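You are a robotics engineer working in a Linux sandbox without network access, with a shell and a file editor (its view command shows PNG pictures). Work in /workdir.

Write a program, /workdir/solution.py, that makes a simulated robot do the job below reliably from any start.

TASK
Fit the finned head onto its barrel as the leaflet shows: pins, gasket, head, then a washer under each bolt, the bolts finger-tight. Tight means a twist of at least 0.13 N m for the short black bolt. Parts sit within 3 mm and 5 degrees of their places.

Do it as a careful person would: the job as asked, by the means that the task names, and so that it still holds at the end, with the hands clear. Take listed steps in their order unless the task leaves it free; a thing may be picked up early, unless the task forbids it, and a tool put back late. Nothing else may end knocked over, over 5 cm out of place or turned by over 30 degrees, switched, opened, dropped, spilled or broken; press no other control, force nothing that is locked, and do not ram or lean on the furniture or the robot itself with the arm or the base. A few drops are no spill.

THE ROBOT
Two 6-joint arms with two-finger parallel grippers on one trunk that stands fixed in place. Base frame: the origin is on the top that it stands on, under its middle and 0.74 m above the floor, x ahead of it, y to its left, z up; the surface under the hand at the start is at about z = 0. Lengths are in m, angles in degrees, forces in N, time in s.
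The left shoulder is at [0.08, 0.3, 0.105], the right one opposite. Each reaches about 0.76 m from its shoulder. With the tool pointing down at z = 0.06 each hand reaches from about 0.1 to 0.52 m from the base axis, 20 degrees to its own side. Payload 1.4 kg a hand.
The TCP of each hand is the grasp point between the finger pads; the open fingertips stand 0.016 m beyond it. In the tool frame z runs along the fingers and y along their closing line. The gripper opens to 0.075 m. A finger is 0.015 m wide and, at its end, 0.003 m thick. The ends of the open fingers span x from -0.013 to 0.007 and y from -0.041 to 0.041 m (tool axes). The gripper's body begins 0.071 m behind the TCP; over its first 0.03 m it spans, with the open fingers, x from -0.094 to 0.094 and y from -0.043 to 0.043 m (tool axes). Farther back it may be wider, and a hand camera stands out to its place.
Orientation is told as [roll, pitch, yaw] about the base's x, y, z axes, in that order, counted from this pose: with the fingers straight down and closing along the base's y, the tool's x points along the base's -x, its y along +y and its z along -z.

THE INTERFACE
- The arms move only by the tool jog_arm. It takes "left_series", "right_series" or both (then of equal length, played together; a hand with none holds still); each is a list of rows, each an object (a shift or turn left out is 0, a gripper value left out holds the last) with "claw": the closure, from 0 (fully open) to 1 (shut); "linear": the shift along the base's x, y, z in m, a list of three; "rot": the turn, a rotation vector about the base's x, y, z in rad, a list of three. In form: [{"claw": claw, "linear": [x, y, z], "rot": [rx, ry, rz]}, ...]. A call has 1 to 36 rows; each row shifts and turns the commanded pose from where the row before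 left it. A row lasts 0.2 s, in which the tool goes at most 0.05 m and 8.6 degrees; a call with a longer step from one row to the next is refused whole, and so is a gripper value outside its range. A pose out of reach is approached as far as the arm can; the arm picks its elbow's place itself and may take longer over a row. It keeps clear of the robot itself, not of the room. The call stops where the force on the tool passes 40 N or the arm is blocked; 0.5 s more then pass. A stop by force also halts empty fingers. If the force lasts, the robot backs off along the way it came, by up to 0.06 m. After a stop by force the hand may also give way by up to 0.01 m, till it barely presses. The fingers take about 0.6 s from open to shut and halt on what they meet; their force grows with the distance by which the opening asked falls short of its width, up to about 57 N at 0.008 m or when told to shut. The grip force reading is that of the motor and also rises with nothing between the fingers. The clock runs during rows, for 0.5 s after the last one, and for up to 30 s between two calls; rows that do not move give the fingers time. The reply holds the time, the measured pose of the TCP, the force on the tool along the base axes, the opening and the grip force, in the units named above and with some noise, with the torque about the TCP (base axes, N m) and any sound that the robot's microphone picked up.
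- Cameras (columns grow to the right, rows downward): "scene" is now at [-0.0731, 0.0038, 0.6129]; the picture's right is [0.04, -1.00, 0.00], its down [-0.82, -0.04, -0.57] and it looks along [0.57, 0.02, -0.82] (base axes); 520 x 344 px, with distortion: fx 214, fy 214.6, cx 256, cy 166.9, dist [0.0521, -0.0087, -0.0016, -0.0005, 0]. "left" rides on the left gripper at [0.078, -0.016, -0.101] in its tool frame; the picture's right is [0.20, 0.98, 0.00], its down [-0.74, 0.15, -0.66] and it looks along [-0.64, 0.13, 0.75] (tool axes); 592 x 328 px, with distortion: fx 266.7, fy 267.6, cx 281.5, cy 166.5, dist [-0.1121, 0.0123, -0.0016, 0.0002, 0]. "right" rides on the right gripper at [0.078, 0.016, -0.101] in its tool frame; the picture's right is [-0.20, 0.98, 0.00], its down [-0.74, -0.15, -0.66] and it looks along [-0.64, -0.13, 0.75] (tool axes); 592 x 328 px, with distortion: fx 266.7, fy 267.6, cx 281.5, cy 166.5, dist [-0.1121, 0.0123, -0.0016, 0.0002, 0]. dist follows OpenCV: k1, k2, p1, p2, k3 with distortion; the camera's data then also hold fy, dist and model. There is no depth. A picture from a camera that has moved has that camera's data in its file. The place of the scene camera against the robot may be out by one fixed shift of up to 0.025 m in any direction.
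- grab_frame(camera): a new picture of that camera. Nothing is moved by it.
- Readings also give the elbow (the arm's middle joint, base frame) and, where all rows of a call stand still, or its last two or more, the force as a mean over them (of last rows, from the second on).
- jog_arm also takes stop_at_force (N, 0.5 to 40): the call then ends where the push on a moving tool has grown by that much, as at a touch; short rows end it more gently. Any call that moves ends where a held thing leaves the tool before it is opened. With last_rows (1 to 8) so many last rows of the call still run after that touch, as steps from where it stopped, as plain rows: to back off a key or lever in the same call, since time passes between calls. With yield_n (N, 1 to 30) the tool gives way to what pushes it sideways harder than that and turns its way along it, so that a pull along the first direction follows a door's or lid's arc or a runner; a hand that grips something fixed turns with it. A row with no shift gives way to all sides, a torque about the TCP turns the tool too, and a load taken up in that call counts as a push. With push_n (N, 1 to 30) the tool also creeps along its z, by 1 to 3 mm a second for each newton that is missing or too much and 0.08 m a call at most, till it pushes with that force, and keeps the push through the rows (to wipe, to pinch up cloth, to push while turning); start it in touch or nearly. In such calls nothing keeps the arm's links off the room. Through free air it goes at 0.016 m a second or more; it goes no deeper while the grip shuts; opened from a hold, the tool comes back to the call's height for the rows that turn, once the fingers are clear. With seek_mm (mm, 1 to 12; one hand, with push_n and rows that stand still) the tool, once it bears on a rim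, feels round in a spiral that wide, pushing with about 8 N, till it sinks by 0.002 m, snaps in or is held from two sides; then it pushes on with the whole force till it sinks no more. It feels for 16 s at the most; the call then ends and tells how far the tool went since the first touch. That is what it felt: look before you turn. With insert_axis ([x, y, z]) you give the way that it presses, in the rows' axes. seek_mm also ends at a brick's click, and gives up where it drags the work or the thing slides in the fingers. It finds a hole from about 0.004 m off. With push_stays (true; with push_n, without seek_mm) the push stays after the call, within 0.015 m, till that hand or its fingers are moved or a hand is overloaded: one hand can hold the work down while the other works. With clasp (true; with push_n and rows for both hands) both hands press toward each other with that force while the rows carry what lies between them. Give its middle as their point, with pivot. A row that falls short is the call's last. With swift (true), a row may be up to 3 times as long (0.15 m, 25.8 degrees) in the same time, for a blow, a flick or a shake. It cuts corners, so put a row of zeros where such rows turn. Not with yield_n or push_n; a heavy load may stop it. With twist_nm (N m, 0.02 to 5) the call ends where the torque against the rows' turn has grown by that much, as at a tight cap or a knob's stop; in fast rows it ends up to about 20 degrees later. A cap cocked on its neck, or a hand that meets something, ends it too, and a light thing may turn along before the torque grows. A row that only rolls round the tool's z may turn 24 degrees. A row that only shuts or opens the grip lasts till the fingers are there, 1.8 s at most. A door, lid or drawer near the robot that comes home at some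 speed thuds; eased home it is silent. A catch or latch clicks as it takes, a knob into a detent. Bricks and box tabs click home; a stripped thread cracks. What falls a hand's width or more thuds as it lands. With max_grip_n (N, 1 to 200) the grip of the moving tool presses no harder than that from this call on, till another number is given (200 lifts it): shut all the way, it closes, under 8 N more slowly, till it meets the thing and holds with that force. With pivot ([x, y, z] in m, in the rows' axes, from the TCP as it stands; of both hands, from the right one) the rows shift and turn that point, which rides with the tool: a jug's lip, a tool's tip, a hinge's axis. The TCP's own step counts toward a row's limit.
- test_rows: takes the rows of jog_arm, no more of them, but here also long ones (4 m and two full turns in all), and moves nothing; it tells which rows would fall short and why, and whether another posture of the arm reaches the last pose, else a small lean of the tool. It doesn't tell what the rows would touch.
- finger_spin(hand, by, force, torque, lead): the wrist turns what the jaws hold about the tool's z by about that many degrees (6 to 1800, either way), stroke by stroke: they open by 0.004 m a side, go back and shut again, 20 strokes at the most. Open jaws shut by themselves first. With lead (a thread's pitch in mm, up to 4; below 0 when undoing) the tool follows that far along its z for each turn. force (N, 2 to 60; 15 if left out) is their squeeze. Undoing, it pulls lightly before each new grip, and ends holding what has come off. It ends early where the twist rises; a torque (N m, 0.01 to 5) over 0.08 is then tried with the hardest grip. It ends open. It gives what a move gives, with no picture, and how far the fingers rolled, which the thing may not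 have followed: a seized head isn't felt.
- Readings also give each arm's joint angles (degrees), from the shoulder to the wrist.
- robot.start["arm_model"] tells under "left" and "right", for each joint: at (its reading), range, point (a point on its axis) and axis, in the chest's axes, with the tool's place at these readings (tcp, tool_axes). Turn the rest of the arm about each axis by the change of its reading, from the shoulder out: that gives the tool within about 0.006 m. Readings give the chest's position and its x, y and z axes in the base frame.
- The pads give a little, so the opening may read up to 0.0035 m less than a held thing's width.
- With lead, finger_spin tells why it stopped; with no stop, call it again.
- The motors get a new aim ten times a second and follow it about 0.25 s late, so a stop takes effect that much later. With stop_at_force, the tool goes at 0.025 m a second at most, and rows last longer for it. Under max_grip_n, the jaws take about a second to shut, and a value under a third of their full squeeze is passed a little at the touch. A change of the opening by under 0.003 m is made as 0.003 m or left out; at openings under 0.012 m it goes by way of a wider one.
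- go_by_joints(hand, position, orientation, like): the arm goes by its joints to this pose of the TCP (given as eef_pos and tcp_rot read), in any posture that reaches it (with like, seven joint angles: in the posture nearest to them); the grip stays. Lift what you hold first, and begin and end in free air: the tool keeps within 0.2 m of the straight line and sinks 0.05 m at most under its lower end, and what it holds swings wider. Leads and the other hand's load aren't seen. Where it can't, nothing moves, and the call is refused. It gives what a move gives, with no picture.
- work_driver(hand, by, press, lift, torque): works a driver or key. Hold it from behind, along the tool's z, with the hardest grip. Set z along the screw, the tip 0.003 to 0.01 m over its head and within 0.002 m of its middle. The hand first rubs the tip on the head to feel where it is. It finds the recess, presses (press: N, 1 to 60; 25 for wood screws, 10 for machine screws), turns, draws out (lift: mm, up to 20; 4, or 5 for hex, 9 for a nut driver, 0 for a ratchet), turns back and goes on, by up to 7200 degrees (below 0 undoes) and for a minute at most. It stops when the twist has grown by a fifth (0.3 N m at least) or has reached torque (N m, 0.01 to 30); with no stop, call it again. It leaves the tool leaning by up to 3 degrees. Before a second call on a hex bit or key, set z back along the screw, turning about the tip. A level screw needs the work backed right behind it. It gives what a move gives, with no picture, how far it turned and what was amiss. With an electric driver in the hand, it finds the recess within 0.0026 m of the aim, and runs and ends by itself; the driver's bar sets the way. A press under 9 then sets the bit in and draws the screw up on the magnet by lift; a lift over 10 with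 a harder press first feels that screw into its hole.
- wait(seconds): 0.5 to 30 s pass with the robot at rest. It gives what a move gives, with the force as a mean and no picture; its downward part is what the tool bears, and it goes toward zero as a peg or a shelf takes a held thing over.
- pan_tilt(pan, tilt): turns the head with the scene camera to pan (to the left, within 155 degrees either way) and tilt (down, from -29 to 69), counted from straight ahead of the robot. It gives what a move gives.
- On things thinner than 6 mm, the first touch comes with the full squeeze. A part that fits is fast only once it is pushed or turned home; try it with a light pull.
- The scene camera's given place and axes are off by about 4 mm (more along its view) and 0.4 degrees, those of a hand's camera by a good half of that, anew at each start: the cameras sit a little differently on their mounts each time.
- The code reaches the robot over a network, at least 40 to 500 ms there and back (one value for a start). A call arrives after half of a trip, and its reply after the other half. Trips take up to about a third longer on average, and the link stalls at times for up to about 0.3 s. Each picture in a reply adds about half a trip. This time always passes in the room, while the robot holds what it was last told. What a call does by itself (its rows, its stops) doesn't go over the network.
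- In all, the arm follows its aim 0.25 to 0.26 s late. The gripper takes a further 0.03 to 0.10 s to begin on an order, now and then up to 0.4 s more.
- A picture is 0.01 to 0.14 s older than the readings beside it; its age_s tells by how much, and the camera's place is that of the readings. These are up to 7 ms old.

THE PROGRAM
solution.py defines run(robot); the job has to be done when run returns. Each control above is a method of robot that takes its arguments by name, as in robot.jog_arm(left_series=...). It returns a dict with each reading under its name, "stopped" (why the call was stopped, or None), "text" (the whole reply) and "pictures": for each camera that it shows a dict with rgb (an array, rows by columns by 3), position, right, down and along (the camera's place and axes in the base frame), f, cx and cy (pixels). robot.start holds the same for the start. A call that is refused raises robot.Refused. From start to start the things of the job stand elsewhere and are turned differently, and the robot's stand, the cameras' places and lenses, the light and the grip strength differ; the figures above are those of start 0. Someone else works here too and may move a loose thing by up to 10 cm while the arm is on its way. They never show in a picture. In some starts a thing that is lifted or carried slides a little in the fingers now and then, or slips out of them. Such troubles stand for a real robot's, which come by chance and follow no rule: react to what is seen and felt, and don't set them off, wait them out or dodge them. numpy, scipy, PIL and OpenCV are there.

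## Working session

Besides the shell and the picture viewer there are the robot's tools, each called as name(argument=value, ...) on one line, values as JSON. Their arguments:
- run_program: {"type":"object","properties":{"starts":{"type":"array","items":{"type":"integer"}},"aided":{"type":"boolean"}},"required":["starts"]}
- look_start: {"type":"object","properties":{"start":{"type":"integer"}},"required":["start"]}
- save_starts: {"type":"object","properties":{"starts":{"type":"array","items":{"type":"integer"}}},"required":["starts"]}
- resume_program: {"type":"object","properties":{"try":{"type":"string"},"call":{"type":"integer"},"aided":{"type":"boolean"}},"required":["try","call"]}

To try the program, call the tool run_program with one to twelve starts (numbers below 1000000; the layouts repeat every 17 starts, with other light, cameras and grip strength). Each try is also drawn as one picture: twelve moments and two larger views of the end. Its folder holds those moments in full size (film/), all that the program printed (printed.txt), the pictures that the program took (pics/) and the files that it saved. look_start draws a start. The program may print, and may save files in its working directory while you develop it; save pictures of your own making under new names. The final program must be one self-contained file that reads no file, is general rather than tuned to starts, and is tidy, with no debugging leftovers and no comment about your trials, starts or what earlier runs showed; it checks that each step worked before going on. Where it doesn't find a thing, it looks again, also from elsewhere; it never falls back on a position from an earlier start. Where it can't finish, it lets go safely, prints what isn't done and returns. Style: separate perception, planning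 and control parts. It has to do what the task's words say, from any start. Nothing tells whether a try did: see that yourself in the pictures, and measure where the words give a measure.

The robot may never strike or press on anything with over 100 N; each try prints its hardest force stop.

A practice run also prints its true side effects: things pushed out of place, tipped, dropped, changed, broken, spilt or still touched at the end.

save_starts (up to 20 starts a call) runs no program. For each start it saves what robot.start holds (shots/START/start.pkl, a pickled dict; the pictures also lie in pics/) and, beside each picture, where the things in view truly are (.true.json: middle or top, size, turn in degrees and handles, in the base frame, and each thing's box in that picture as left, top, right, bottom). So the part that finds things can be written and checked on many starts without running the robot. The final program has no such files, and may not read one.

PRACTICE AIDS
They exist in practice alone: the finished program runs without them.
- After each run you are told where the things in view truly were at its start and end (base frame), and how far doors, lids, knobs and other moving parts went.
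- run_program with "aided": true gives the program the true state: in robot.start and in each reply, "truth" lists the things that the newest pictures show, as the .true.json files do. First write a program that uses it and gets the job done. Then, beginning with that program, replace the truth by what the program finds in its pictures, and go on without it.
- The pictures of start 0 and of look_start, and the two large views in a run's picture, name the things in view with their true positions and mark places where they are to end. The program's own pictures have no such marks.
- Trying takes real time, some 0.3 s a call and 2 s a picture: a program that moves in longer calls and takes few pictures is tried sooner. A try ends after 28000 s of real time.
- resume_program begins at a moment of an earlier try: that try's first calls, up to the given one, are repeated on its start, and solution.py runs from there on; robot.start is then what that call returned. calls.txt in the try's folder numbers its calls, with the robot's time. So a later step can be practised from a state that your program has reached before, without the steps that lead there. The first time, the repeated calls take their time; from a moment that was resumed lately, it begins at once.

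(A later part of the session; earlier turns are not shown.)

```bash
cd /workdir/dev; cat m/f_plan.py m/f_grip.py
```

```text
# ---------------------------------------------------------------- planning: room to move

def skin(corners, spacing):
    """Points all over the surface of a convex body."""
    points = []
    for a, b, c in corners[ConvexHull(corners).simplices]:
        n = int(np.ceil(max(norm(a - b), norm(b - c), norm(c - a)) / spacing))
        points += [a + (b - a) * i / n + (c - a) * j / n for i in range(n + 1) for j in range(n + 1 - i)]
    points = np.array(points)
    _, first = np.unique(np.rint(points / (0.8 * spacing)), axis=0, return_index=True)
    return np.vstack([corners, points[first]])


FINGER_SKIN = np.vstack([skin(FINGER_HULLS[0], 0.004), skin(FINGER_HULLS[1], 0.009)])
BODY_SKIN = np.vstack([skin(box_corners((-0.094, 0.008), (-0.043, 0.043), (-0.071, -0.101)), 0.018),
                       skin(box_corners((-0.078, -0.01), (-0.034, 0.034), (-0.101, -0.2)), 0.025),
                       skin(box_corners((0, 0.075), (-0.025, 0.025), (-0.115, -0.135)), 0.025)])
CAMERA_SKIN = skin(box_corners((-0.022, 0.022), (-0.022, 0.022), (-0.025, 0.002)), 0.012)
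TABLE = Block.on(np.eye(4), 0.3, 0, -0.2, 0, 1.5, 1.5)
MAST = Block.rod(np.zeros(3), np.array([-0.05, 0, 0.65]), 0.05)
PARKED = np.array([-25, -5, 75, 80, 90, 0.0])
ARMS_APART = 0.038     # the robot itself stops arms that come too near each other


def arm_blocks(kin, q, width, margin=0.0):
    """An arm from its foot to its hand, as obstacles."""
    frames = kin.true_links(q)
    joints, hand = [f[:3, 3] for f in frames], frames[-1]
    blocks = [Block.rod(kin.base, kin.base + 0.1 * Z, 0.06), Block.rod(joints[1], joints[2], 0.045),
              Block.rod(joints[2], joints[3], 0.055), Block.rod(joints[3], joints[4], 0.045),
              Block.on(hand, 0.008, 0, -0.2, -0.075, 0.105, 0.055),
              Block.on(hand, -0.035, 0, -0.075, -0.035, 0.043, max(width / 2 + 0.026, 0.055)),
              Block.on(hand, -0.02, 0, -0.035, -0.012, 0.027, width / 2 + 0.017),
              Block.on(hand, -0.01, 0, -0.012, 0.003, 0.017, width / 2 + 0.007),
              Block.on(hand, -0.003, 0, 0.003, 0.015, 0.01, width / 2 + 0.004)]
    for block in blocks:
        block.margin = margin
    return blocks


class Room:
    """Tells how much room an arm has among obstacles, and finds it ways between them."""
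    AMPLE = 0.07

    def __init__(self, kin, blocks, width, load=None):
        self.kin, self.blocks, self.load = kin, list(blocks), load
        self.fingers = np.vstack(both_fingers(FINGER_SKIN, width))
        self.body = np.vstack([BODY_SKIN, place(kin.nominal_mount, CAMERA_SKIN)])
        self.inverses, self.halves = np.array([b.inverse for b in self.blocks]), np.array([b.half for b in self.blocks])
        self.margins = np.array([b.margin for b in self.blocks])

    def gaps(self, points, ample=AMPLE):
        """The least distance of these points from each obstacle."""
        middle = points.mean(0)
        beyond = np.abs(self.inverses[:, :3] @ np.r_[middle, 1]) - self.halves
        near = norm(np.maximum(beyond, 0), axis=1) < norm(points - middle, axis=1).max() + ample + self.margins
        return np.array([min(b.distance(points).min() - b.margin, ample) if n else ample for b, n in zip(self.blocks, near)])

    def all_gaps(self, q, ample=AMPLE):
        """The room of fingers, hand, limbs and load at each obstacle, and of the hand at its own arm."""
        frames = self.kin.true_links(q)
        joints = np.array([f[:3, 3] for f in frames])
        limbs = np.vstack([np.linspace(joints[2], joints[3], 7), joints[4:5]])
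        fingers, body = place(frames[-1], self.fingers), place(frames[-1], self.body)
        own = [Block.rod(self.kin.base, self.kin.base + 0.1 * Z, 0.06), Block.rod(joints[1], joints[2], 0.045)]
        outreach = place(inv(frames[1]), joints[4])[0] - 0.02     # the wrist keeps off the first joint's axis
        gaps = [self.gaps(fingers, ample), self.gaps(body, ample), self.gaps(limbs, ample + 0.05) - 0.05,
                [min(b.distance(np.vstack([body, fingers[::20]])).min() + 0.01, ample) for b in own], [min(outreach, ample)]]
        if self.load is not None:
            gaps.append(self.gaps(place(frames[-1], self.load), ample))
        return np.concatenate(gaps)

    def round_all(self, q, ample=AMPLE):
        return self.all_gaps(q, ample).min()

    def strain(self, pose, lift):
        """How tight and awkward it is for the hand to come down to a pose; infinite where it can't."""
        fingers = np.minimum(*[self.gaps(place(shift(0, 0, up) @ pose, self.fingers), 0.005) for up in (0, 0.008)])
        if fingers.min() < -0.0012:
            return np.inf
        q, above = self.kin.solve(pose, 4, 1), self.kin.solve(shift(0, 0, lift) @ pose, 3, 1)
        if q is None or above is None:
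            return np.inf
        rest = self.all_gaps(q, 0.02)[len(self.blocks):]
        if rest.min() < 0.004:
            return np.inf
        limits = np.clip(1 - np.minimum(q - LOWER, UPPER - q) / 15, 0, 1)
        return (2 * ((1 - fingers / 0.005) ** 3).sum() + 2 * ((1 - np.minimum(rest, 0.02) / 0.02) ** 2).sum()
                + limits @ limits + 0.2 * (q[5] / 90) ** 2 + 0.3 * ((q[4] - 90) / 45) ** 2 + max(0, -q[1] / 40) ** 2)

    def passes(self, way, wanted):
        """Whether a way keeps the wanted room, save where one of its ends is tighter."""
        ends = [(self.kin.true(q)[:3, 3], self.all_gaps(q, wanted + 0.003) - 0.002) for q in (way[0], way[-1])]
        for a, b in zip(way, way[1:]):
            count = int(np.abs(b - a).max() / 2.0) + 2
            for share in sorted(np.linspace(0, 1, count), key=lambda s: abs(s - 0.5)):
                q = a + (b - a) * share
                point = self.kin.true(q)[:3, 3]
                least = np.min([gaps + 0.2 * norm(point - end) for end, gaps in ends], 0)
                if (self.all_gaps(q, wanted + 0.003) < np.minimum(least, wanted)).any():
                    return False
        return True

    def route(self, start, goal, wanted=0.025):
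        """Joint waypoints from start to goal, lifting the arm where the direct way is tight."""
        for room in (wanted, 0.55 * wanted):
            ways = [[self.lifted(start, up), self.lifted(goal, down)]
                    for up, down in sorted(itertools.product((0, 6, 14, 25, 40), repeat=2), key=sum)]
            ways += [[self.lifted(start, lift), np.r_[start[0], PARKED[1:]], np.r_[goal[0], PARKED[1:]], self.lifted(goal, lift)]
                     for lift in (0, 10)]
            for middle in ways:
                way = [start, *middle, goal]
                if self.passes(way, room):
                    return [b for a, b in zip(way, way[1:]) if np.abs(b - a).max() > 0] or [goal]
        raise NoRoom("no free way for the arm")

    @staticmethod
    def lifted(q, angle):
        return np.clip(q - angle * np.array([0, 0.75, 0.25, 0, 0, 0]), np.minimum(LOWER + 3, q), np.maximum(UPPER - 3, q))


# ---------------------------------------------------------------- planning: where to look from

RANDOM = np.random.default_rng(0)


def azimuth(kin, point):
    return np.arctan2(point[1] - kin.base[1], point[0] - kin.base[0]) / DEG


def viewpoints(kin, targets, distances, tilts, count=250, swing=90):
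    """Joints, and the camera's pose at them, for many looks at one of the targets."""
    for _ in range(count):
        point = targets[RANDOM.integers(len(targets))]
        pose = (turn(2, azimuth(kin, point) + RANDOM.uniform(-swing, swing)) @ turn(0, RANDOM.uniform(-25, 25))
                @ tool_pose((0, 0, 0), 0, RANDOM.uniform(*tilts)))
        sight = place(pose @ kin.mount @ turn(0, RANDOM.uniform(2, 22)), Z * RANDOM.uniform(*distances))
        q = kin.solve(shift(*(point - sight)) @ pose, 4, 1)
        if q is not None:
            yield q, kin.true(q) @ kin.mount


class Coverage:
    """Counts from how many directions the spots of an area have been seen well."""
    WORTH = np.array([1, 0.8, 0.45, 0.1])

    def __init__(self, spots, weights, blocks):
        self.spots, self.weights, self.blocks = spots, weights, blocks
        self.count, self.rays = np.zeros(len(spots)), []

    def news(self, lens, camera):
        rays = camera[:3, 3] - self.spots
        good = view_of(lens, camera, self.spots, self.blocks) & (unit(rays)[:, 2] > 0.5)
        fresh = np.min([np.ones(len(rays))] + [norm(unit(rays) - old, axis=1) / 0.45 for old in self.rays], 0)
        return good * fresh * np.clip((0.46 - norm(rays, axis=1)) / 0.16, 0, 1), np.where(good[:, None], unit(rays), 9)

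    def gain(self, lens, camera):
        worth = np.interp(self.count, range(len(self.WORTH)), self.WORTH)
        return (self.news(lens, camera)[0] * worth) @ self.weights / self.weights.sum()

    def add(self, picture):
        news, rays = self.news(picture, picture.pose)
        self.count += news
        self.rays.append(rays)


# ---------------------------------------------------------------- planning: grips

PAD = np.array([(x, 0, z) for z in np.arange(3, 15.5, 0.5) for x in np.arange(6, -16, -0.5)
                if z < 14.4 + 0.16 * x and x > -6.5 - 0.88 * (13.5 - z)]) * MM
HOVER, SPIN_OPENING, DETOUR_COST = 0.06, 0.031, 1.5

# Where the parts belong, counted from the barrel; the bolts as they rest before they are turned.
HEAD_TOP = GASKET_THICKNESS + BOSS_HEIGHT
TIGHT_BOLT_Z, LOOSE_BOLT_RISE, THREAD_LEAD = HEAD_TOP + WASHER_THICKNESS - SHANK_LENGTH, 0.0065, 0.0015
SEATS = {"pin": [shift(x, y, -PIN_DEPTH) for x, y in PIN_HOLES],
         "gasket": [shift(0, 0, GASKET_THICKNESS)], "head": [shift(0, 0, GASKET_THICKNESS)],
         "washer": [shift(x, y, HEAD_TOP) for x, y in BOLT_HOLES],
         "bolt": [shift(x, y, TIGHT_BOLT_Z + LOOSE_BOLT_RISE) for x, y in BOLT_HOLES]}
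# How high over its seat a part first meets the stack, and how high over it the fingers let go.
FITTING = {"pin": (0.012, 0.0), "gasket": (0.012, 0.005), "head": (0.01, 0.0), "washer": (0.0, 0.001),
           "bolt": (0.0385, 0.008)}


class Grip:
    """A way to hold a part: the hand's pose in the part's frame, its opening before, the width after, and a cost."""

    def __init__(self, pose, opening, width, cost=0.0):
        self.pose, self.opening, self.width, self.cost = pose, opening, width, cost


def pinch(lean, floor, top, depth=1.0):
    """The hand leaning on a round part, its fingertips down to a floor and at most a depth past the part's axis."""
    pose, side = tool_pose((0, 0, 0), 0, lean), np.sign(lean)
    pad = place(pose, PAD)
    rise = floor - pad[:, 2].min()
    past = pad[:, 0] * side
    return shift(-side * max(past[pad[:, 2] + rise < top].mean(), past.max() - depth), 0, rise) @ pose


def end_grips(floor, top, opening, width, depths):
    upright_grips = [Grip(pinch(lean, floor, top), opening, width, abs(lean - 22) / 60) for lean in (5, 15, 25, 35)]
    return upright_grips + [Grip(pinch(lean, floor, top, depth), opening, width, cost + 0.4 * k) for k, depth in enumerate(depths)
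                            for lean, cost in ((44, 0.5), (52, 0.6), (60, 0.9), (-36, 1.0), (-45, 1.0))]


def side_grips(name, places, opening, width):
    """Grips across a rod that lies, good only for laying it down elsewhere."""
    grips = [Grip(shift(0, 0, s) @ turn(1, -90) @ tool_pose((0, 0, 0), heading, lean) @ shift(-0.002 * (lean > 0), 0, -0.011),
                  opening, width, k / 10 + abs(lean) / 100)
             for k, s in enumerate(places) for heading in (0, 180) for lean in (0, -12, 20)]
    shut, body = np.vstack(both_fingers(FINGER_SKIN, width + 0.003)), Thing(name, np.eye(4)).blocks()
    return [grip for grip in grips if min(block.distance(place(grip.pose, shut)).min() for block in body) > 0]


GRIPS = {"pin": end_grips(0.0135, PIN_LENGTH, 0.02, 0.0085, (0.0038,)),
         "bolt": end_grips(0.049, BOLT_LENGTH, 0.028, 0.0177, (0.008, 0.006)),
         "washer": [Grip(pinch(lean, floor, WASHER_THICKNESS), 0.032, 0.022, cost + lean / 25)
                    for lean in (0, 8, 16, 24, 32) for floor, cost in ((-0.0013, 0), (0.0012, 0.8))],
         "gasket": [Grip(tool_pose((x, y, -0.001), heading, lean) @ shift(0.002, 0, -0.0095), 0.043, width, abs(lean - 12) / 60)
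                    for lean in (0, 10, 20, 30) for x, y, width, headings in
                    ((0.0414, -0.003, 0.028, (90, 270)), (-0.0414, -0.003, 0.028, (90, 270)), (0, 0.0394, 0.024, (0, 180)))
                    for heading in headings],
         "head": [Grip(tool_pose((0, 0, 0.046), heading, lean) @ shift(*-PINCH), 0.044, 0.0274, abs(lean - 22) / 60)
                  for lean in (5, 15, 25, 33) for heading in range(0, 360, 15)]}
DETOUR_GRIPS = {"head": GRIPS["head"], "pin": side_grips("pin", (0.012,), 0.019, 0.0085),
                "bolt": side_grips("bolt", (0.029, 0.022, 0.015, 0.008), 0.018, 0.008) + side_grips("bolt", (0.056,), 0.028, 0.0177)}


def like_poses(name, pose):
    """The poses in which a part looks the same."""
    if name in FRONTS:
        return [pose]
    ends = [np.eye(4)] if name == "bolt" else [np.eye(4), shift(0, 0, BODIES[name][0][3]) @ turn(1, 180)]
    return [pose @ end @ turn(2, spin) for end in ends for spin in range(0, 360, 10)]


class Transfer:
    """A plan for one arm to take a part with a grip and to set it down; the poses are the part's."""

    def __init__(self, arm, grip, start, goal, cost):
        self.arm, self.grip, self.start, self.goal, self.cost = arm, grip, start, goal, cost
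        self.is_detour, self.held = False, inv(grip.pose)


class GripPlanner:
    """Chooses how an arm takes and sets down a part among the given obstacles."""

    def __init__(self, arm, name, seat, blocks, failed=()):
        self.arm, self.name, self.seat, self.blocks, self.failed = arm, name, seat, blocks, failed
        self.rooms, self.settings = {}, {}

    def cost(self, grip):
        """A grip costs more once it has gone wrong, and a little more once anything has with this arm."""
        return grip.cost + sum(0.25 + 0.5 * (plan.grip is grip) for plan in self.failed if plan.arm is self.arm)

    def easiest(self, grip, poses, lift, raised=0.0):
        """The cost of the easiest of a part's poses for a grip, and that pose."""
        if grip.opening not in self.rooms:
            self.rooms[grip.opening] = Room(self.arm.kin, self.blocks, grip.opening)
        room, best = self.rooms[grip.opening], (np.inf, None)
        for pose in poses:
            hand = shift(0, 0, raised) @ pose @ grip.pose
            if hand[2, 2] < -0.45 and abs(hand[2, 1]) < 0.37:
                cost = room.strain(hand, lift) + 5 * hand[2, 1] ** 2
                if cost < best[0]:
                    eye = place(shift(0, 0, 0.03) @ hand, self.arm.kin.mount[:3, 3])
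                    cost += 1.5 * (1 - in_sight(eye, place(pose, CORES.get(self.name, [Z * 0.05])) + 0.004 * Z,
                                                self.blocks).mean()) * (raised == 0)
                best = min(best, (cost, pose), key=lambda b: b[0])
        return best

    def taking(self, grip, pose):
        return self.easiest(grip, like_poses(self.name, pose), HOVER)

    def setting(self, grip):
        if grip not in self.settings:
            entry, release = FITTING[self.name]
            self.settings[grip] = self.easiest(grip, like_poses(self.name, self.seat)[:36], entry - release + 0.03, release + 0.003)
        return self.settings[grip]

    def transfer(self, start, limit):
        """The cheapest plan to bring the part from a pose to its seat, if one costs less than a limit."""
        best = None
        for cost, grip in sorted(((self.cost(grip), grip) for grip in GRIPS[self.name]), key=lambda g: g[0]):
            take, first = self.taking(grip, start) if cost < limit else (np.inf, None)
            put, last = self.setting(grip) if cost + take < limit else (np.inf, None)
            if cost + take + put < limit:
                limit = cost + take + put
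                best = Transfer(self.arm, grip, first, last, limit)
        return best

    def free_spots(self, count=8):
        """Flat places with room round them, the handiest for this arm first."""
        spots = box_corners(np.arange(0.18, 0.47, 0.02), np.arange(-0.42, 0.43, 0.02), [0])
        ground = [block for block in self.blocks if block.corners()[:, 2].max() < 0.01]
        levels = heights(ground, spots[:, None] + ring(0, 0.04, 8))
        spots[:, 2] = levels.max(1)
        room = np.min([block.distance(spots + 0.008 * Z) for block in self.blocks if block not in ground], 0)
        merit = (np.minimum(room, 0.065) - 0.12 * np.abs(norm(spots - self.arm.kin.base, axis=1) - 0.27)
                 + 0.005 * (spots[:, 2] > 0) - (np.ptp(levels, axis=1) > 0.001) - (room < 0.04))
        for _ in range(count):
            if merit.max() > -0.5:
                spot = spots[merit.argmax()]
                merit[norm(spots - spot, axis=1) < 0.05] = -1
                yield spot, ground

    def rests(self, start):
        """Groups of poses in which a part may be laid down: a large one turned where it is, a rod on a free spot."""
        if self.name in FRONTS:
            near = [block for block in self.blocks if block.corners()[:, 2].max() > start[2, 3] + 0.001]
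            for rest in (start @ turn(2, yaw) for yaw in (90, -90, 60, -60, 120, -120, 30, -30, 150, -150)):
                body = skin(Thing(self.name, rest).blocks()[0].corners(), 0.01)
                if min(block.distance(body).min() for block in near) > 0.003:
                    yield [rest]
        else:
            yaws = np.arange(0, 360, 20.0)
            for spot, ground in self.free_spots():
                yield lying(self.name, ground, np.tile(spot, (len(yaws), 1)), yaws)

    def detour(self, start, planners, limit):
        """The cheapest plan to lay a part down so that one of the arms can take it as its seat needs."""
        takings = [(*self.taking(grip, start), grip) for grip in DETOUR_GRIPS.get(self.name, []) if limit > DETOUR_COST]
        takings = sorted(((cost + self.cost(grip) + DETOUR_COST, first, grip) for cost, first, grip in takings), key=lambda t: t[0])
        takings, best = [taking for taking in takings if taking[0] < limit][:40 if self.name in FRONTS else 6], None
        for rests in self.rests(start) if takings else []:
            for rest in rests:
                onward = cheapest(planner.transfer(rest, min(limit - takings[0][0], 3)) for planner in planners)
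                for take, first, grip in takings if onward else []:
                    put, last = self.easiest(grip, [rest], HOVER, 0.002)
                    if take + put + onward.cost < limit:
                        limit = take + put + onward.cost
                        best = Transfer(self.arm, grip, first, last, limit)
                        best.is_detour = True
            if best and best.cost < takings[0][0] + 1.5:
                break
        return best


def spinning(kin, blocks, top):
    """The cost, the lean and the first and last heading of the best strokes for turning a bolt with its top here."""
    room, headings, best = Room(kin, blocks, SPIN_OPENING), azimuth(kin, top) + np.arange(105, -106, -15), (np.inf,)
    for lean in (6, 13, 20, 27, 34, 41):
        strains = [room.strain(spin_pose(top, heading, lean), 0.03) for heading in headings]
        for steps in (8, 12):
            for k in range(len(headings) - steps):
                cost = max(strains[k:k + steps + 1]) + lean / 30 + 0.3 * (steps == 8)
                best = min(best, (cost, lean, headings[k], headings[k + steps]))
    return best


def spin_pose(top, heading, lean):
    return upright(*top, heading) @ pinch(lean, -0.008, 0)


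def cheapest(plans):
    return min((plan for plan in plans if plan), key=lambda plan: plan.cost, default=None)
```

```bash
cd /workdir/dev; cat m/i_job.py
```

```text
# ---------------------------------------------------------------- control: the job

GRIP_FORCE = {"pin": 35, "gasket": 35, "head": 200, "washer": 22, "bolt": 45}
# How many millimetres from its mark a part may be when it is lowered, and where else it is tried if it doesn't go in.
AIM_SLACK = {"pin": 0.6, "gasket": 0.5, "head": 0.5, "washer": 0.6, "bolt": 0.6}
OTHER_AIMS = np.array([(0, 0), (0, 0), (1.3, 0), (-1.3, 0), (0, 1.3), (0, -1.3)]) * MM
EMPTY_WIDTH, WIDTH_SLACK, SPIN_GRIP, WASHER_SHORT = 0.004, 0.0034, 25, 0.0006
# The twists that tell of a bolt's coming home and that prove it tight in spite of the joints' friction,
# and the turn by which its thread is used up.
RISING_TWIST, TIGHT_TWIST, USUAL_TURN = 0.125, 0.3, 1700


class Job(Workplace):
    """Fits the parts one by one, and checks each."""

    def __init__(self, robot):
        super().__init__(robot)
        self.tried, self.taken_from, self.watching_from = {}, None, None
        self.turned = [0] * len(BOLT_HOLES)

    # -- taking a part

    def is_on_stack(self, part):
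        return self.bench.is_over_stack(part.middle)

    def plan(self, name, seat, tried):
        """The loose part that is easiest to bring to a seat, and the plan for it."""
        goal, plans = self.bench["barrel"].pose @ seat, []
        for part in [part for part in self.bench.all(name) if self.is_on_stack(part)] or self.bench.all(name):
            planners = [GripPlanner(arm, name, goal, self.obstacles(arm, [part], PARKED), tried)
                        for arm in self.nearer_first(part.pose[:3, 3])]
            plans.append((part, planners))
        best, limit = None, 25
        for kind in ("transfer", "detour"):
            for part, planners in plans:
                for planner in planners:
                    plan = planner.transfer(part.pose, limit) if kind == "transfer" else planner.detour(part.pose, planners, limit)
                    if plan:
                        best, limit = (part, plan), plan.cost - 0.3
        if best is None:
            self.lose(plans[0][0])
            raise Trouble(f"no grip reaches the {name}")
        say('PLAN', name, best[1].arm.side, 'cost %.1f' % best[1].cost, 'detour' * best[1].is_detour, 'at', best[0].middle * 1e3, 'tilt %.0f -> %.0f' % tuple(np.arcsin(-(p @ best[1].grip.pose)[2, 0]) / DEG for p in (best[1].start, best[1].goal)))  # DEV
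        return best

    def look_again(self, part, pictures):
        """Where pictures from close by show a loose part to be now, or None."""
        if part.name in FRONTS:
            shape, leeway = self.bench.shape(part), spread(4, 1.5)
            fit = track(pictures, part.pose, shape, leeway, (8, 6, 4, 3, 2, 2))
            fit = fit if fit.score > 0.7 else locate(pictures[-1], [part.pose], shape, 40)
            say('   look', part.name, 'score %.2f shown %.2f' % (fit.score, fit.shown), untwist(inv(part.pose) @ fit.pose) / U6)  # DEV
            return fit.pose if fit.score > 0.6 and fit.shown > 0.25 else None
        found = PartFinder(part.name, pictures, self.bench, self.is_on_stack(part)).confirm(part.pose)
        return found and found.pose

    def lose(self, part):
        """Notes that a part isn't where it was taken to be."""
        self.bench.things.remove(part)
        self.bench.disproved.append(part)
        self.last_seen[part.name] = part.middle

    def approach(self, part, plan):
        """Brings the open hand round a part, looking twice on the way; tells whether the plan still holds."""
        arm, grip, pictures = plan.arm, plan.grip, []
        landmarks = [thing for thing in self.bench.all(*LANDMARKS[:1 if self.is_on_stack(part) else None]) if thing is not part]
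        self.go(arm, arm.kin.solve(shift(0, 0, HOVER) @ plan.start @ grip.pose, 0.5), width=max(grip.opening, 0.045))
        for height in (0.022, 0):
            pictures.append(self.aligned_picture(arm, landmarks)[0])
            pose = self.look_again(part, pictures)
            if pose is None:
                self.withdraw(arm)
                self.lose(part)
                raise Trouble(f"a {part.name} isn't where it was")
            part.pose = pose
            start = min(like_poses(part.name, pose), key=lambda p: norm(p - plan.start))
            change, plan.start = gap(plan.start, start), start
            if norm(change[:3]) > 0.005 or norm(change[3:]) > 10 * DEG:
                self.withdraw(arm)
                return False
            hand = start @ grip.pose
            if height:
                arm.slide(shift(0, 0, height) @ hand, 0.3, width=grip.opening)
            else:
                arm.settle(shift(0, 0, arm.pose[2, 3] - hand[2, 3]) @ hand, slack=1.2, height_slack=4, twist_slack=3, rounds=4)
                arm.slide(hand)
                arm.settle(hand, slack=1.0, height_slack=0.9, twist_slack=3, rounds=4)
                say('   at grip', gap(hand, arm.pose) / U6, 'F', arm.force)  # DEV
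        return True

    def take(self, part, plan):
        arm, grip = plan.arm, plan.grip
        arm.grip(0, GRIP_FORCE[part.name])
        say('   gripped', arm.width)  # DEV
        if abs(arm.width - grip.width) > WIDTH_SLACK:
            arm.grip(grip.opening)
            self.withdraw(arm)
            self.lose(part)
            raise Trouble(f"the fingers didn't close on the {part.name} as planned")
        self.bench.things.remove(part)
        self.calibration.forget(part)
        offset = place(inv(arm.pose) @ plan.start @ grip.pose, PINCH) - PINCH
        plan.held = part.pose = shift(offset[0], 0, offset[2]) @ inv(grip.pose)
        arm.part, self.taken_from = part, plan.start
        arm.rise(HOVER)
        self.check_hold(arm)

    @staticmethod
    def check_hold(arm):
        if arm.width < EMPTY_WIDTH:
            raise Trouble(f"the {arm.part.name} has slipped out of the fingers")

    def let_go(self, arm, opening, height=0.0):
        """Opens the hand; the part counts as missing till it is seen again."""
        part, arm.part = arm.part, None
        part.pose = arm.pose @ part.pose
        self.last_seen[part.name] = part.middle
        arm.rest()
        arm.grip(opening)
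        if height:
            arm.rise(height)
        return part

    def set_down(self, arm, hand, opening):
        """Carries the part in hand to where it rests when the hand has a certain pose, and lets go of it."""
        self.go(arm, arm.kin.solve(shift(0, 0, HOVER) @ hand, 0))
        self.check_hold(arm)
        self.aligned_picture(arm, self.bench.all(*LANDMARKS), [block.corners() for block in arm.part.blocks(arm.pose)])
        arm.slide(shift(0, 0, 0.006) @ hand)
        arm.settle(shift(0, 0, 0.006) @ hand, slack=1.5, rounds=3)
        arm.lower(0.009)
        return self.let_go(arm, opening, HOVER)

    def lay_down(self, plan):
        """Lays the part in hand on the free spot of a detour."""
        part = self.set_down(plan.arm, plan.goal @ inv(plan.held), plan.grip.opening)
        part.pose = shift(*(part.middle - Thing(part.name, plan.goal).middle)[:2]) @ plan.goal
        self.bench.things.append(part)

    def fetch(self, name, seat, tried):
        """Takes a part in hand in such a way that it can be fitted; gives the plan."""
        for _ in range(6):
            part, plan = self.plan(name, seat, tried)
            if self.approach(part, plan):
                tried.append(plan)
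                self.take(part, plan)
                if not plan.is_detour:
                    return plan
                self.lay_down(plan)
                tried.pop()
        raise Trouble(f"no hold was got on a {name}")

    # -- fitting it

    def post_watcher(self, arm, hand):
        """Sets the other arm's camera where it will see the part in hand over the stack, across this hand's own view.

        Where there is no room for it, the part is fitted without.
        """
        watcher, part = arm.partner, arm.part
        postures = [arm.kin.solve(shift(0, 0, up) @ hand, 0) for up in (0, 0.025)]
        marks = place(hand @ part.pose, marks_of(part.name)[:None if part.name in FRONTS else 3])
        own_eye, here = place(hand, arm.kin.mount[:3, 3]), watcher.kin.true(watcher.q) @ watcher.kin.mount

        def liking(camera):
            rays = unit((marks.mean(0) - [camera[:3, 3], own_eye]) * (1, 1, 0))
            return (part.name not in FRONTS) * abs(np.cross(*rays)[2]) + 0.12 * np.allclose(camera, here)

        def allowed(q):
            return all(min(self.apart(watcher, q, other_q), self.apart(arm, other_q, q)) > 0.022 for other_q in postures)
        cover = arm_blocks(arm.kin, postures[0], arm.width) + self.bench.blocks()
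        for _ in range(2):
            hulls = arm.hulls() + [block.corners() for block in part.blocks(arm.pose)]
            try:
                self.view_stack(watcher, marks, cover, hulls, liking, allowed)
                self.watching_from = watcher.q
                return
            except NoRoom:
                self.park(arm)

    def stack_pictures(self, arm, part):
        """The picture that a hand takes of a part over the stack, and the other hand's if that is watching."""
        watcher, hulls = arm.partner, [block.corners() for block in part.blocks()]
        pictures = [arm.picture() if part.name in FRONTS else self.aligned_picture(arm, [self.bench["barrel"]], hulls)[0]]
        if self.watching_from is not None and np.abs(watcher.q - self.watching_from).max() < 3:
            body = [block.corners() for block in arm_blocks(arm.kin, arm.q, arm.width)[4:6]]
            pictures.append(watcher.picture().without(arm.hulls() + body))
        return pictures

    def measure(self, plan, fit_part=True):
        """Sets the hand's pose right by the stack, and finds how the part sits in the hand."""
        arm, part = plan.arm, plan.arm.part
        self.check_hold(arm)
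        pictures = self.stack_pictures(arm, Thing(part.name, arm.pose @ part.pose))
        if not fit_part:
            return
        shape, first = self.bench.shape(Thing(part.name, arm.pose @ plan.held)), pictures[:1 if part.name in FRONTS else 2]
        fit = fit_in_hand(first, arm.pose, plan.held, shape)
        if fit.score < 0.6:
            slipped = fit_slipped(first, arm.pose, plan.held, shape)
            say('   slipped?', 'support %.2f -> %.2f' % (fit.support, slipped.support), untwist(inv(plan.held) @ slipped.pose) / U6)  # DEV
            if slipped.support > fit.support + 0.12:
                fit, plan.held = slipped, slipped.pose
        if part.name in FRONTS:
            if fit.score < 0.5:
                raise Trouble(f"the {part.name} isn't seen in the hand")
            say('   own fit %.2f %.2f' % (fit.score, fit.shown), untwist(inv(plan.held) @ fit.pose) / U6)  # DEV
            plan.held = fit.pose
            fit = track(pictures[-1:], arm.pose @ fit.pose, shape, spread(1.5, 0.4), (4, 3, 2, 2))
            fit.pose = inv(arm.pose) @ fit.pose
        part.pose = fit.pose if fit.score > 0.5 else plan.held
        say('   measure', part.name, 'score %.2f shown %.2f' % (fit.score, fit.shown), untwist(inv(plan.held) @ fit.pose) / U6, dev_miss(Thing(part.name, arm.pose @ part.pose)))  # DEV

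    def line_up(self, plan, mark):
        """Brings the part to a mark over its seat, by what the cameras see."""
        arm, part = plan.arm, plan.arm.part
        slack = AIM_SLACK[part.name]
        for _ in range(5):
            arm.settle(mark @ inv(part.pose), part.pose[:3, 3], slack, 1.2, 0.45 if part.name in FRONTS else 6)
            self.measure(plan, fit_part=part.name != "pin")
            miss = gap(arm.pose @ part.pose, mark) / spread(1, 1)
            say('   miss', miss, dev_miss(Thing(part.name, arm.pose @ part.pose)))  # DEV
            if norm(miss[:2]) < slack + 0.15 and abs(miss[2]) < 2 and norm(miss[3:5]) < 2 and (part.name not in FRONTS or abs(miss[5]) < 0.6):
                return

    def fit_in(self, plan):
        """Carries the part in hand to its seat, lowers it in and lets go."""
        arm, part = plan.arm, plan.arm.part
        entry, release = FITTING[part.name]

        def hand(height):
            return shift(0, 0, height) @ plan.goal @ inv(part.pose)

        def height():
            return (arm.pose @ part.pose - plan.goal)[2, 3]

        def is_in():
            return height() < max(release + 0.0035, entry - 0.009)
        self.watching_from = None
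        if part.name != "washer":
            self.post_watcher(arm, hand(entry + 0.004))
        self.go(arm, arm.kin.solve(hand(entry + 0.022), 0), speed=0.5 if part.name == "head" else 0.7)
        for aside in OTHER_AIMS[:{"pin": 2, "bolt": 1}.get(part.name)]:
            self.measure(plan)
            arm.slide(hand(entry + 0.0045))
            mark = plan.goal @ shift(*aside, entry + 0.0035)
            if part.name == "washer":
                mark[:2, 3] += WASHER_SHORT * unit((arm.pose @ arm.kin.mount - mark)[:2, 3])
                mark[:2, 3] += DEV.get('off', 0) * unit(RANDOM.normal(size=2)) * (len(self.tried.get(("washer", len(self.bench["barrel"].fitted) - 4), [])) < 2)  # DEV
            self.line_up(plan, mark)
            if part.name == "washer":
                return self.let_go(arm, plan.grip.opening, 0.04)
            arm.lower(height() - max(release, entry - 0.014) + 0.0035)
            say('   lowered to %.1f' % (height() * 1e3), 'F', arm.force, (arm.pose @ part.pose - plan.goal)[:2, 3] * 1e3, arm.width)  # DEV
            for _ in range(2):
                if part.name != "gasket" and not is_in():
                    arm.feel_for_hole()
                    say('   sought to %.1f' % (height() * 1e3), (arm.pose @ part.pose - plan.goal)[:2, 3] * 1e3, arm.width)  # DEV
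            if is_in():
                if height() > release + 0.0035:
                    arm.rise(release - height())
                return self.let_go(arm, plan.grip.opening, 0.04)
            arm.rise(entry + 0.022 - height())
        raise Trouble(f"the {part.name} doesn't go in")

    def seat(self, name, hole):
        return self.bench["barrel"].pose @ SEATS[name][hole]

    def accept(self, name, hole, pose):
        """Counts a part as fitted if it has been seen on its seat; tells whether it has."""
        if not is_seated(name, pose, self.seat(name, hole)):
            return False
        aside = (inv(self.seat(name, hole)) @ pose)[:2, 3] * (name == "washer")
        self.bench["barrel"].fitted.append(Thing(name, shift(*aside) @ SEATS[name][hole]))
        return True

    def glance_at_seat(self, arm, name, hole):
        """Tells whether the cameras, from where they are, see a part on its seat."""
        pictures = self.stack_pictures(arm, Thing(name, self.seat(name, hole)))
        return self.accept(name, hole, find_on_stack(pictures[-1:] if name in FRONTS else pictures, name, self.seat(name, hole)))

    def look_at_seat(self, name, hole):
        """Tells whether a part is on its seat, as seen from two sides; notes one that is elsewhere on the stack."""
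        pictures = self.seat_pictures(Thing(name, self.seat(name, hole)))
        pose = find_on_stack(pictures, name, self.seat(name, hole))
        if self.accept(name, hole, pose):
            return True
        if pose is not None:
            self.bench.things.append(Thing(name, pose))
        elif name not in FRONTS:
            self.note_parts(name, pictures, self.bench["barrel"].pose[:3, 3], 0.065, on_stack=True)
        return False

    # -- mishaps

    def withdraw(self, arm):
        """Lifts a hand clear of what is round it."""
        for _ in range(3):
            if self.room(arm).round_all(arm.q) > 0.012:
                return
            try:
                arm.rise(0.03)
            except Trouble:
                arm.travel([Room.lifted(arm.q, 5)])

    def put_away(self, arm):
        """Sets the part in hand down: a large one where it was taken from, a small one on a free spot."""
        part, hands = arm.part, [self.taken_from @ inv(arm.part.pose)]
        if part.name not in FRONTS:
            hands = []
            for spot, _ in GripPlanner(arm, part.name, None, self.obstacles(arm)).free_spots():
                hand = turn(2, azimuth(arm.kin, spot) - azimuth(arm.kin, arm.pose[:3, 3])) @ arm.pose
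                points = np.vstack([*(block.corners() for block in part.blocks(hand)), place(hand, FINGER_EDGE)])
                hands.append(shift(*spot - np.r_[place(hand, PINCH)[:2], points[:, 2].min()]) @ hand)
        hand = next((hand for hand in hands if arm.kin.solve(hand, 2) is not None), None)
        if hand is None:
            raise Trouble(f"there is no place to put the {part.name} down")
        self.set_down(arm, hand, arm.width + 0.012)

    def recover(self):
        """Frees the hands after a mishap."""
        for arm in self.arms:
            if arm.part:
                arm.rest()
            if arm.part and arm.width < EMPTY_WIDTH:
                self.let_go(arm, 0.02)
            elif not arm.part and arm.is_shut:
                arm.grip(arm.width + 0.012)
            self.withdraw(arm)
            if arm.part:
                self.put_away(arm)
        if self.doubts_barrel:
            self.doubts_barrel = False
            self.find_again("barrel")

    # -- one part after the other

    def fitted(self, name, hole):
        return min((part for part in self.bench["barrel"].fitted if part.name == name),
                   key=lambda part: norm((part.pose - SEATS[name][hole])[:3, 3]))

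    def aim_for(self, name, hole):
        """Where a part is brought down: a bolt has to pass its washer, which may lie a little aside."""
        aside = (self.fitted("washer", hole).pose - SEATS[name][hole])[:2, 3] if name == "bolt" else np.zeros(2)
        return shift(*aside - unit(aside) * min(norm(aside) / 2, 0.0006)) @ SEATS[name][hole]

    def check_washer(self, hole):
        """Sets a washer right again if a bolt has pushed it aside."""
        self.bench["barrel"].fitted.remove(self.fitted("washer", hole))
        self.last_seen["washer"] = self.seat("washer", hole)[:3, 3]
        self.persist(self.fit_part, "washer", hole, tries=5)

    def fit_part(self, name, hole):
        """Makes one try at fitting a part."""
        tried = self.tried.setdefault((name, hole), [])
        if self.missing(name) and self.bench.is_over_stack(self.last_seen[name]) and self.look_at_seat(name, hole):
            return
        if self.missing(name):
            (self.find_again if name in FRONTS else self.search_for)(name)
        if name == "bolt" and tried and not any(map(self.is_on_stack, self.bench.all(name))):
            self.check_washer(hole)
        plan = self.fetch(name, self.aim_for(name, hole), tried)
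        self.fit_in(plan)
        if not (self.glance_at_seat(plan.arm, name, hole) or self.look_at_seat(name, hole)):
            raise Trouble(f"the {name} isn't on its seat")

    # -- turning the bolts

    def plan_strokes(self, bolt, top):
        """The arm that turns a bolt best, its hand's lean, and the headings at which each stroke begins and ends."""
        barrel = self.bench["barrel"]
        barrel.fitted.remove(bolt)
        plans = [(*spinning(arm.kin, self.obstacles(arm, other_at=PARKED), top), arm) for arm in self.arms]
        barrel.fitted.append(bolt)
        cost, *strokes, arm = min(plans, key=lambda plan: plan[0])
        if not strokes:
            raise Failure("no arm can turn a bolt")
        say('SPIN', arm.side, 'cost %.1f' % cost, strokes[0], strokes[1] - strokes[2])  # DEV
        return arm, *strokes

    def tighten(self, hole):
        """Turns a bolt down stroke by stroke; near the end of its thread, each stroke feels for the twist."""
        barrel, bolt = self.bench["barrel"], self.fitted("bolt", hole)
        tight = shift(0, 0, -LOOSE_BOLT_RISE) @ SEATS["bolt"][hole]
        top = place(barrel.pose @ tight, BOLT_LENGTH * Z)
        arm, lean, first, last = self.plan_strokes(bolt, top)

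        def hand(heading, up=0.0):
            return spin_pose(top + Z * (up + max(LOOSE_BOLT_RISE - self.turned[hole] / 360 * THREAD_LEAD, 0)), heading, lean)

        def stroke(step):
            return [arm.solve(hand(heading)) for heading in np.linspace(first, last, round((first - last) / step) + 1)]
        self.park(arm.partner)
        self.go(arm, arm.kin.solve(hand(first, 0.03), 0), width=SPIN_OPENING)
        self.doubts_barrel = not self.aligned_picture(arm, [barrel])[1]
        arm.slide(hand(first))
        near_end = self.turned[hole] > 0
        while True:
            arm.settle(hand(first), slack=2.5, height_slack=2, twist_slack=8, rounds=3)
            if near_end and self.feels_tight(arm, stroke(6)):
                break
            self.turned[hole] += first - last
            if not near_end:
                arm.sweep(stroke(15), 0, SPIN_GRIP)
            say('   stroke', '%.0f' % self.turned[hole], 'w', arm.width, 'Tz', arm.torque[2], (place(arm.pose, PINCH) - place(hand(last), PINCH)) * 1e3, 'F', arm.force)  # DEV
            if not self.holds_bolt(arm):
                raise Trouble("the fingers don't hold the bolt's head")
            if self.turned[hole] > 2 * USUAL_TURN:
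                self.turned[hole] = 0
                raise Trouble("a bolt doesn't get tight")
            near_end = arm.torque[2] > RISING_TWIST or self.turned[hole] + first - last > USUAL_TURN
            arm.sweep(stroke(15)[::-1], SPIN_OPENING)
        arm.grip(SPIN_OPENING)
        arm.rise(0.04)
        bolt.pose = tight
        pose = find_on_stack(self.stack_pictures(arm, Thing("bolt", barrel.pose @ tight)), "bolt", barrel.pose @ tight)
        if pose is not None and (pose - barrel.pose @ tight)[2, 3] > 0.003:
            raise Trouble("a bolt is stuck before it is down")

    @staticmethod
    def holds_bolt(arm):
        return 0.013 < arm.width < 0.022

    def feels_tight(self, arm, way):
        """Turns a bolt in small steps with a firm grip; tells whether the twist rises as at a tight bolt."""
        arm.grip(0, GRIP_FORCE["bolt"])
        for last, q in zip(way, way[1:]):
            arm.run([arm.dragging(q, q - last)] * 2)
            say('      twist', arm.torque[2], arm.width)  # DEV
            if arm.torque[2] > TIGHT_TWIST and self.holds_bolt(arm):
                arm.rest()
                return True
        return False

    # -- the whole job

    def persist(self, step, *arguments, tries=3):
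        """Tries a step till it works."""
        for attempt in range(tries):
            try:
                if attempt:
                    self.recover()
                return step(*arguments)
            except (Trouble, self.robot.Refused) as trouble:
                print(f"trying again, because {trouble}")
                dev_retry(True)  # DEV
        raise Failure("it went wrong again and again")

    def clear_hands(self):
        """Lets go of all, and takes the hands out of the way."""
        self.recover()
        for arm in self.arms:
            self.park(arm)


def run(robot):
    job = Job(robot)
    steps = [("look at the hands", job.look_at_hands), ("find the parts", lambda: job.persist(job.survey))]
    steps += [(f"fit {name} {hole + 1}", functools.partial(job.persist, job.fit_part, name, hole, tries=10))
              for name in ("pin", "gasket", "head", "washer", "bolt") for hole in range(len(SEATS[name]))]
    steps += [(f"tighten bolt {hole + 1}", functools.partial(job.persist, job.tighten, hole, tries=5)) for hole in (0, 2, 1, 3)]
    try:
        while steps:
            steps[0][1]()
            steps.pop(0)
    except (Failure, Trouble) as failure:
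        print(f"giving up, because {failure}")
    try:
        job.persist(job.clear_hands)
    except Failure:
        steps.append(("clear the hands", None))
    print("not done: " + ", ".join(name for name, _ in steps) if steps else "the job is done")
```

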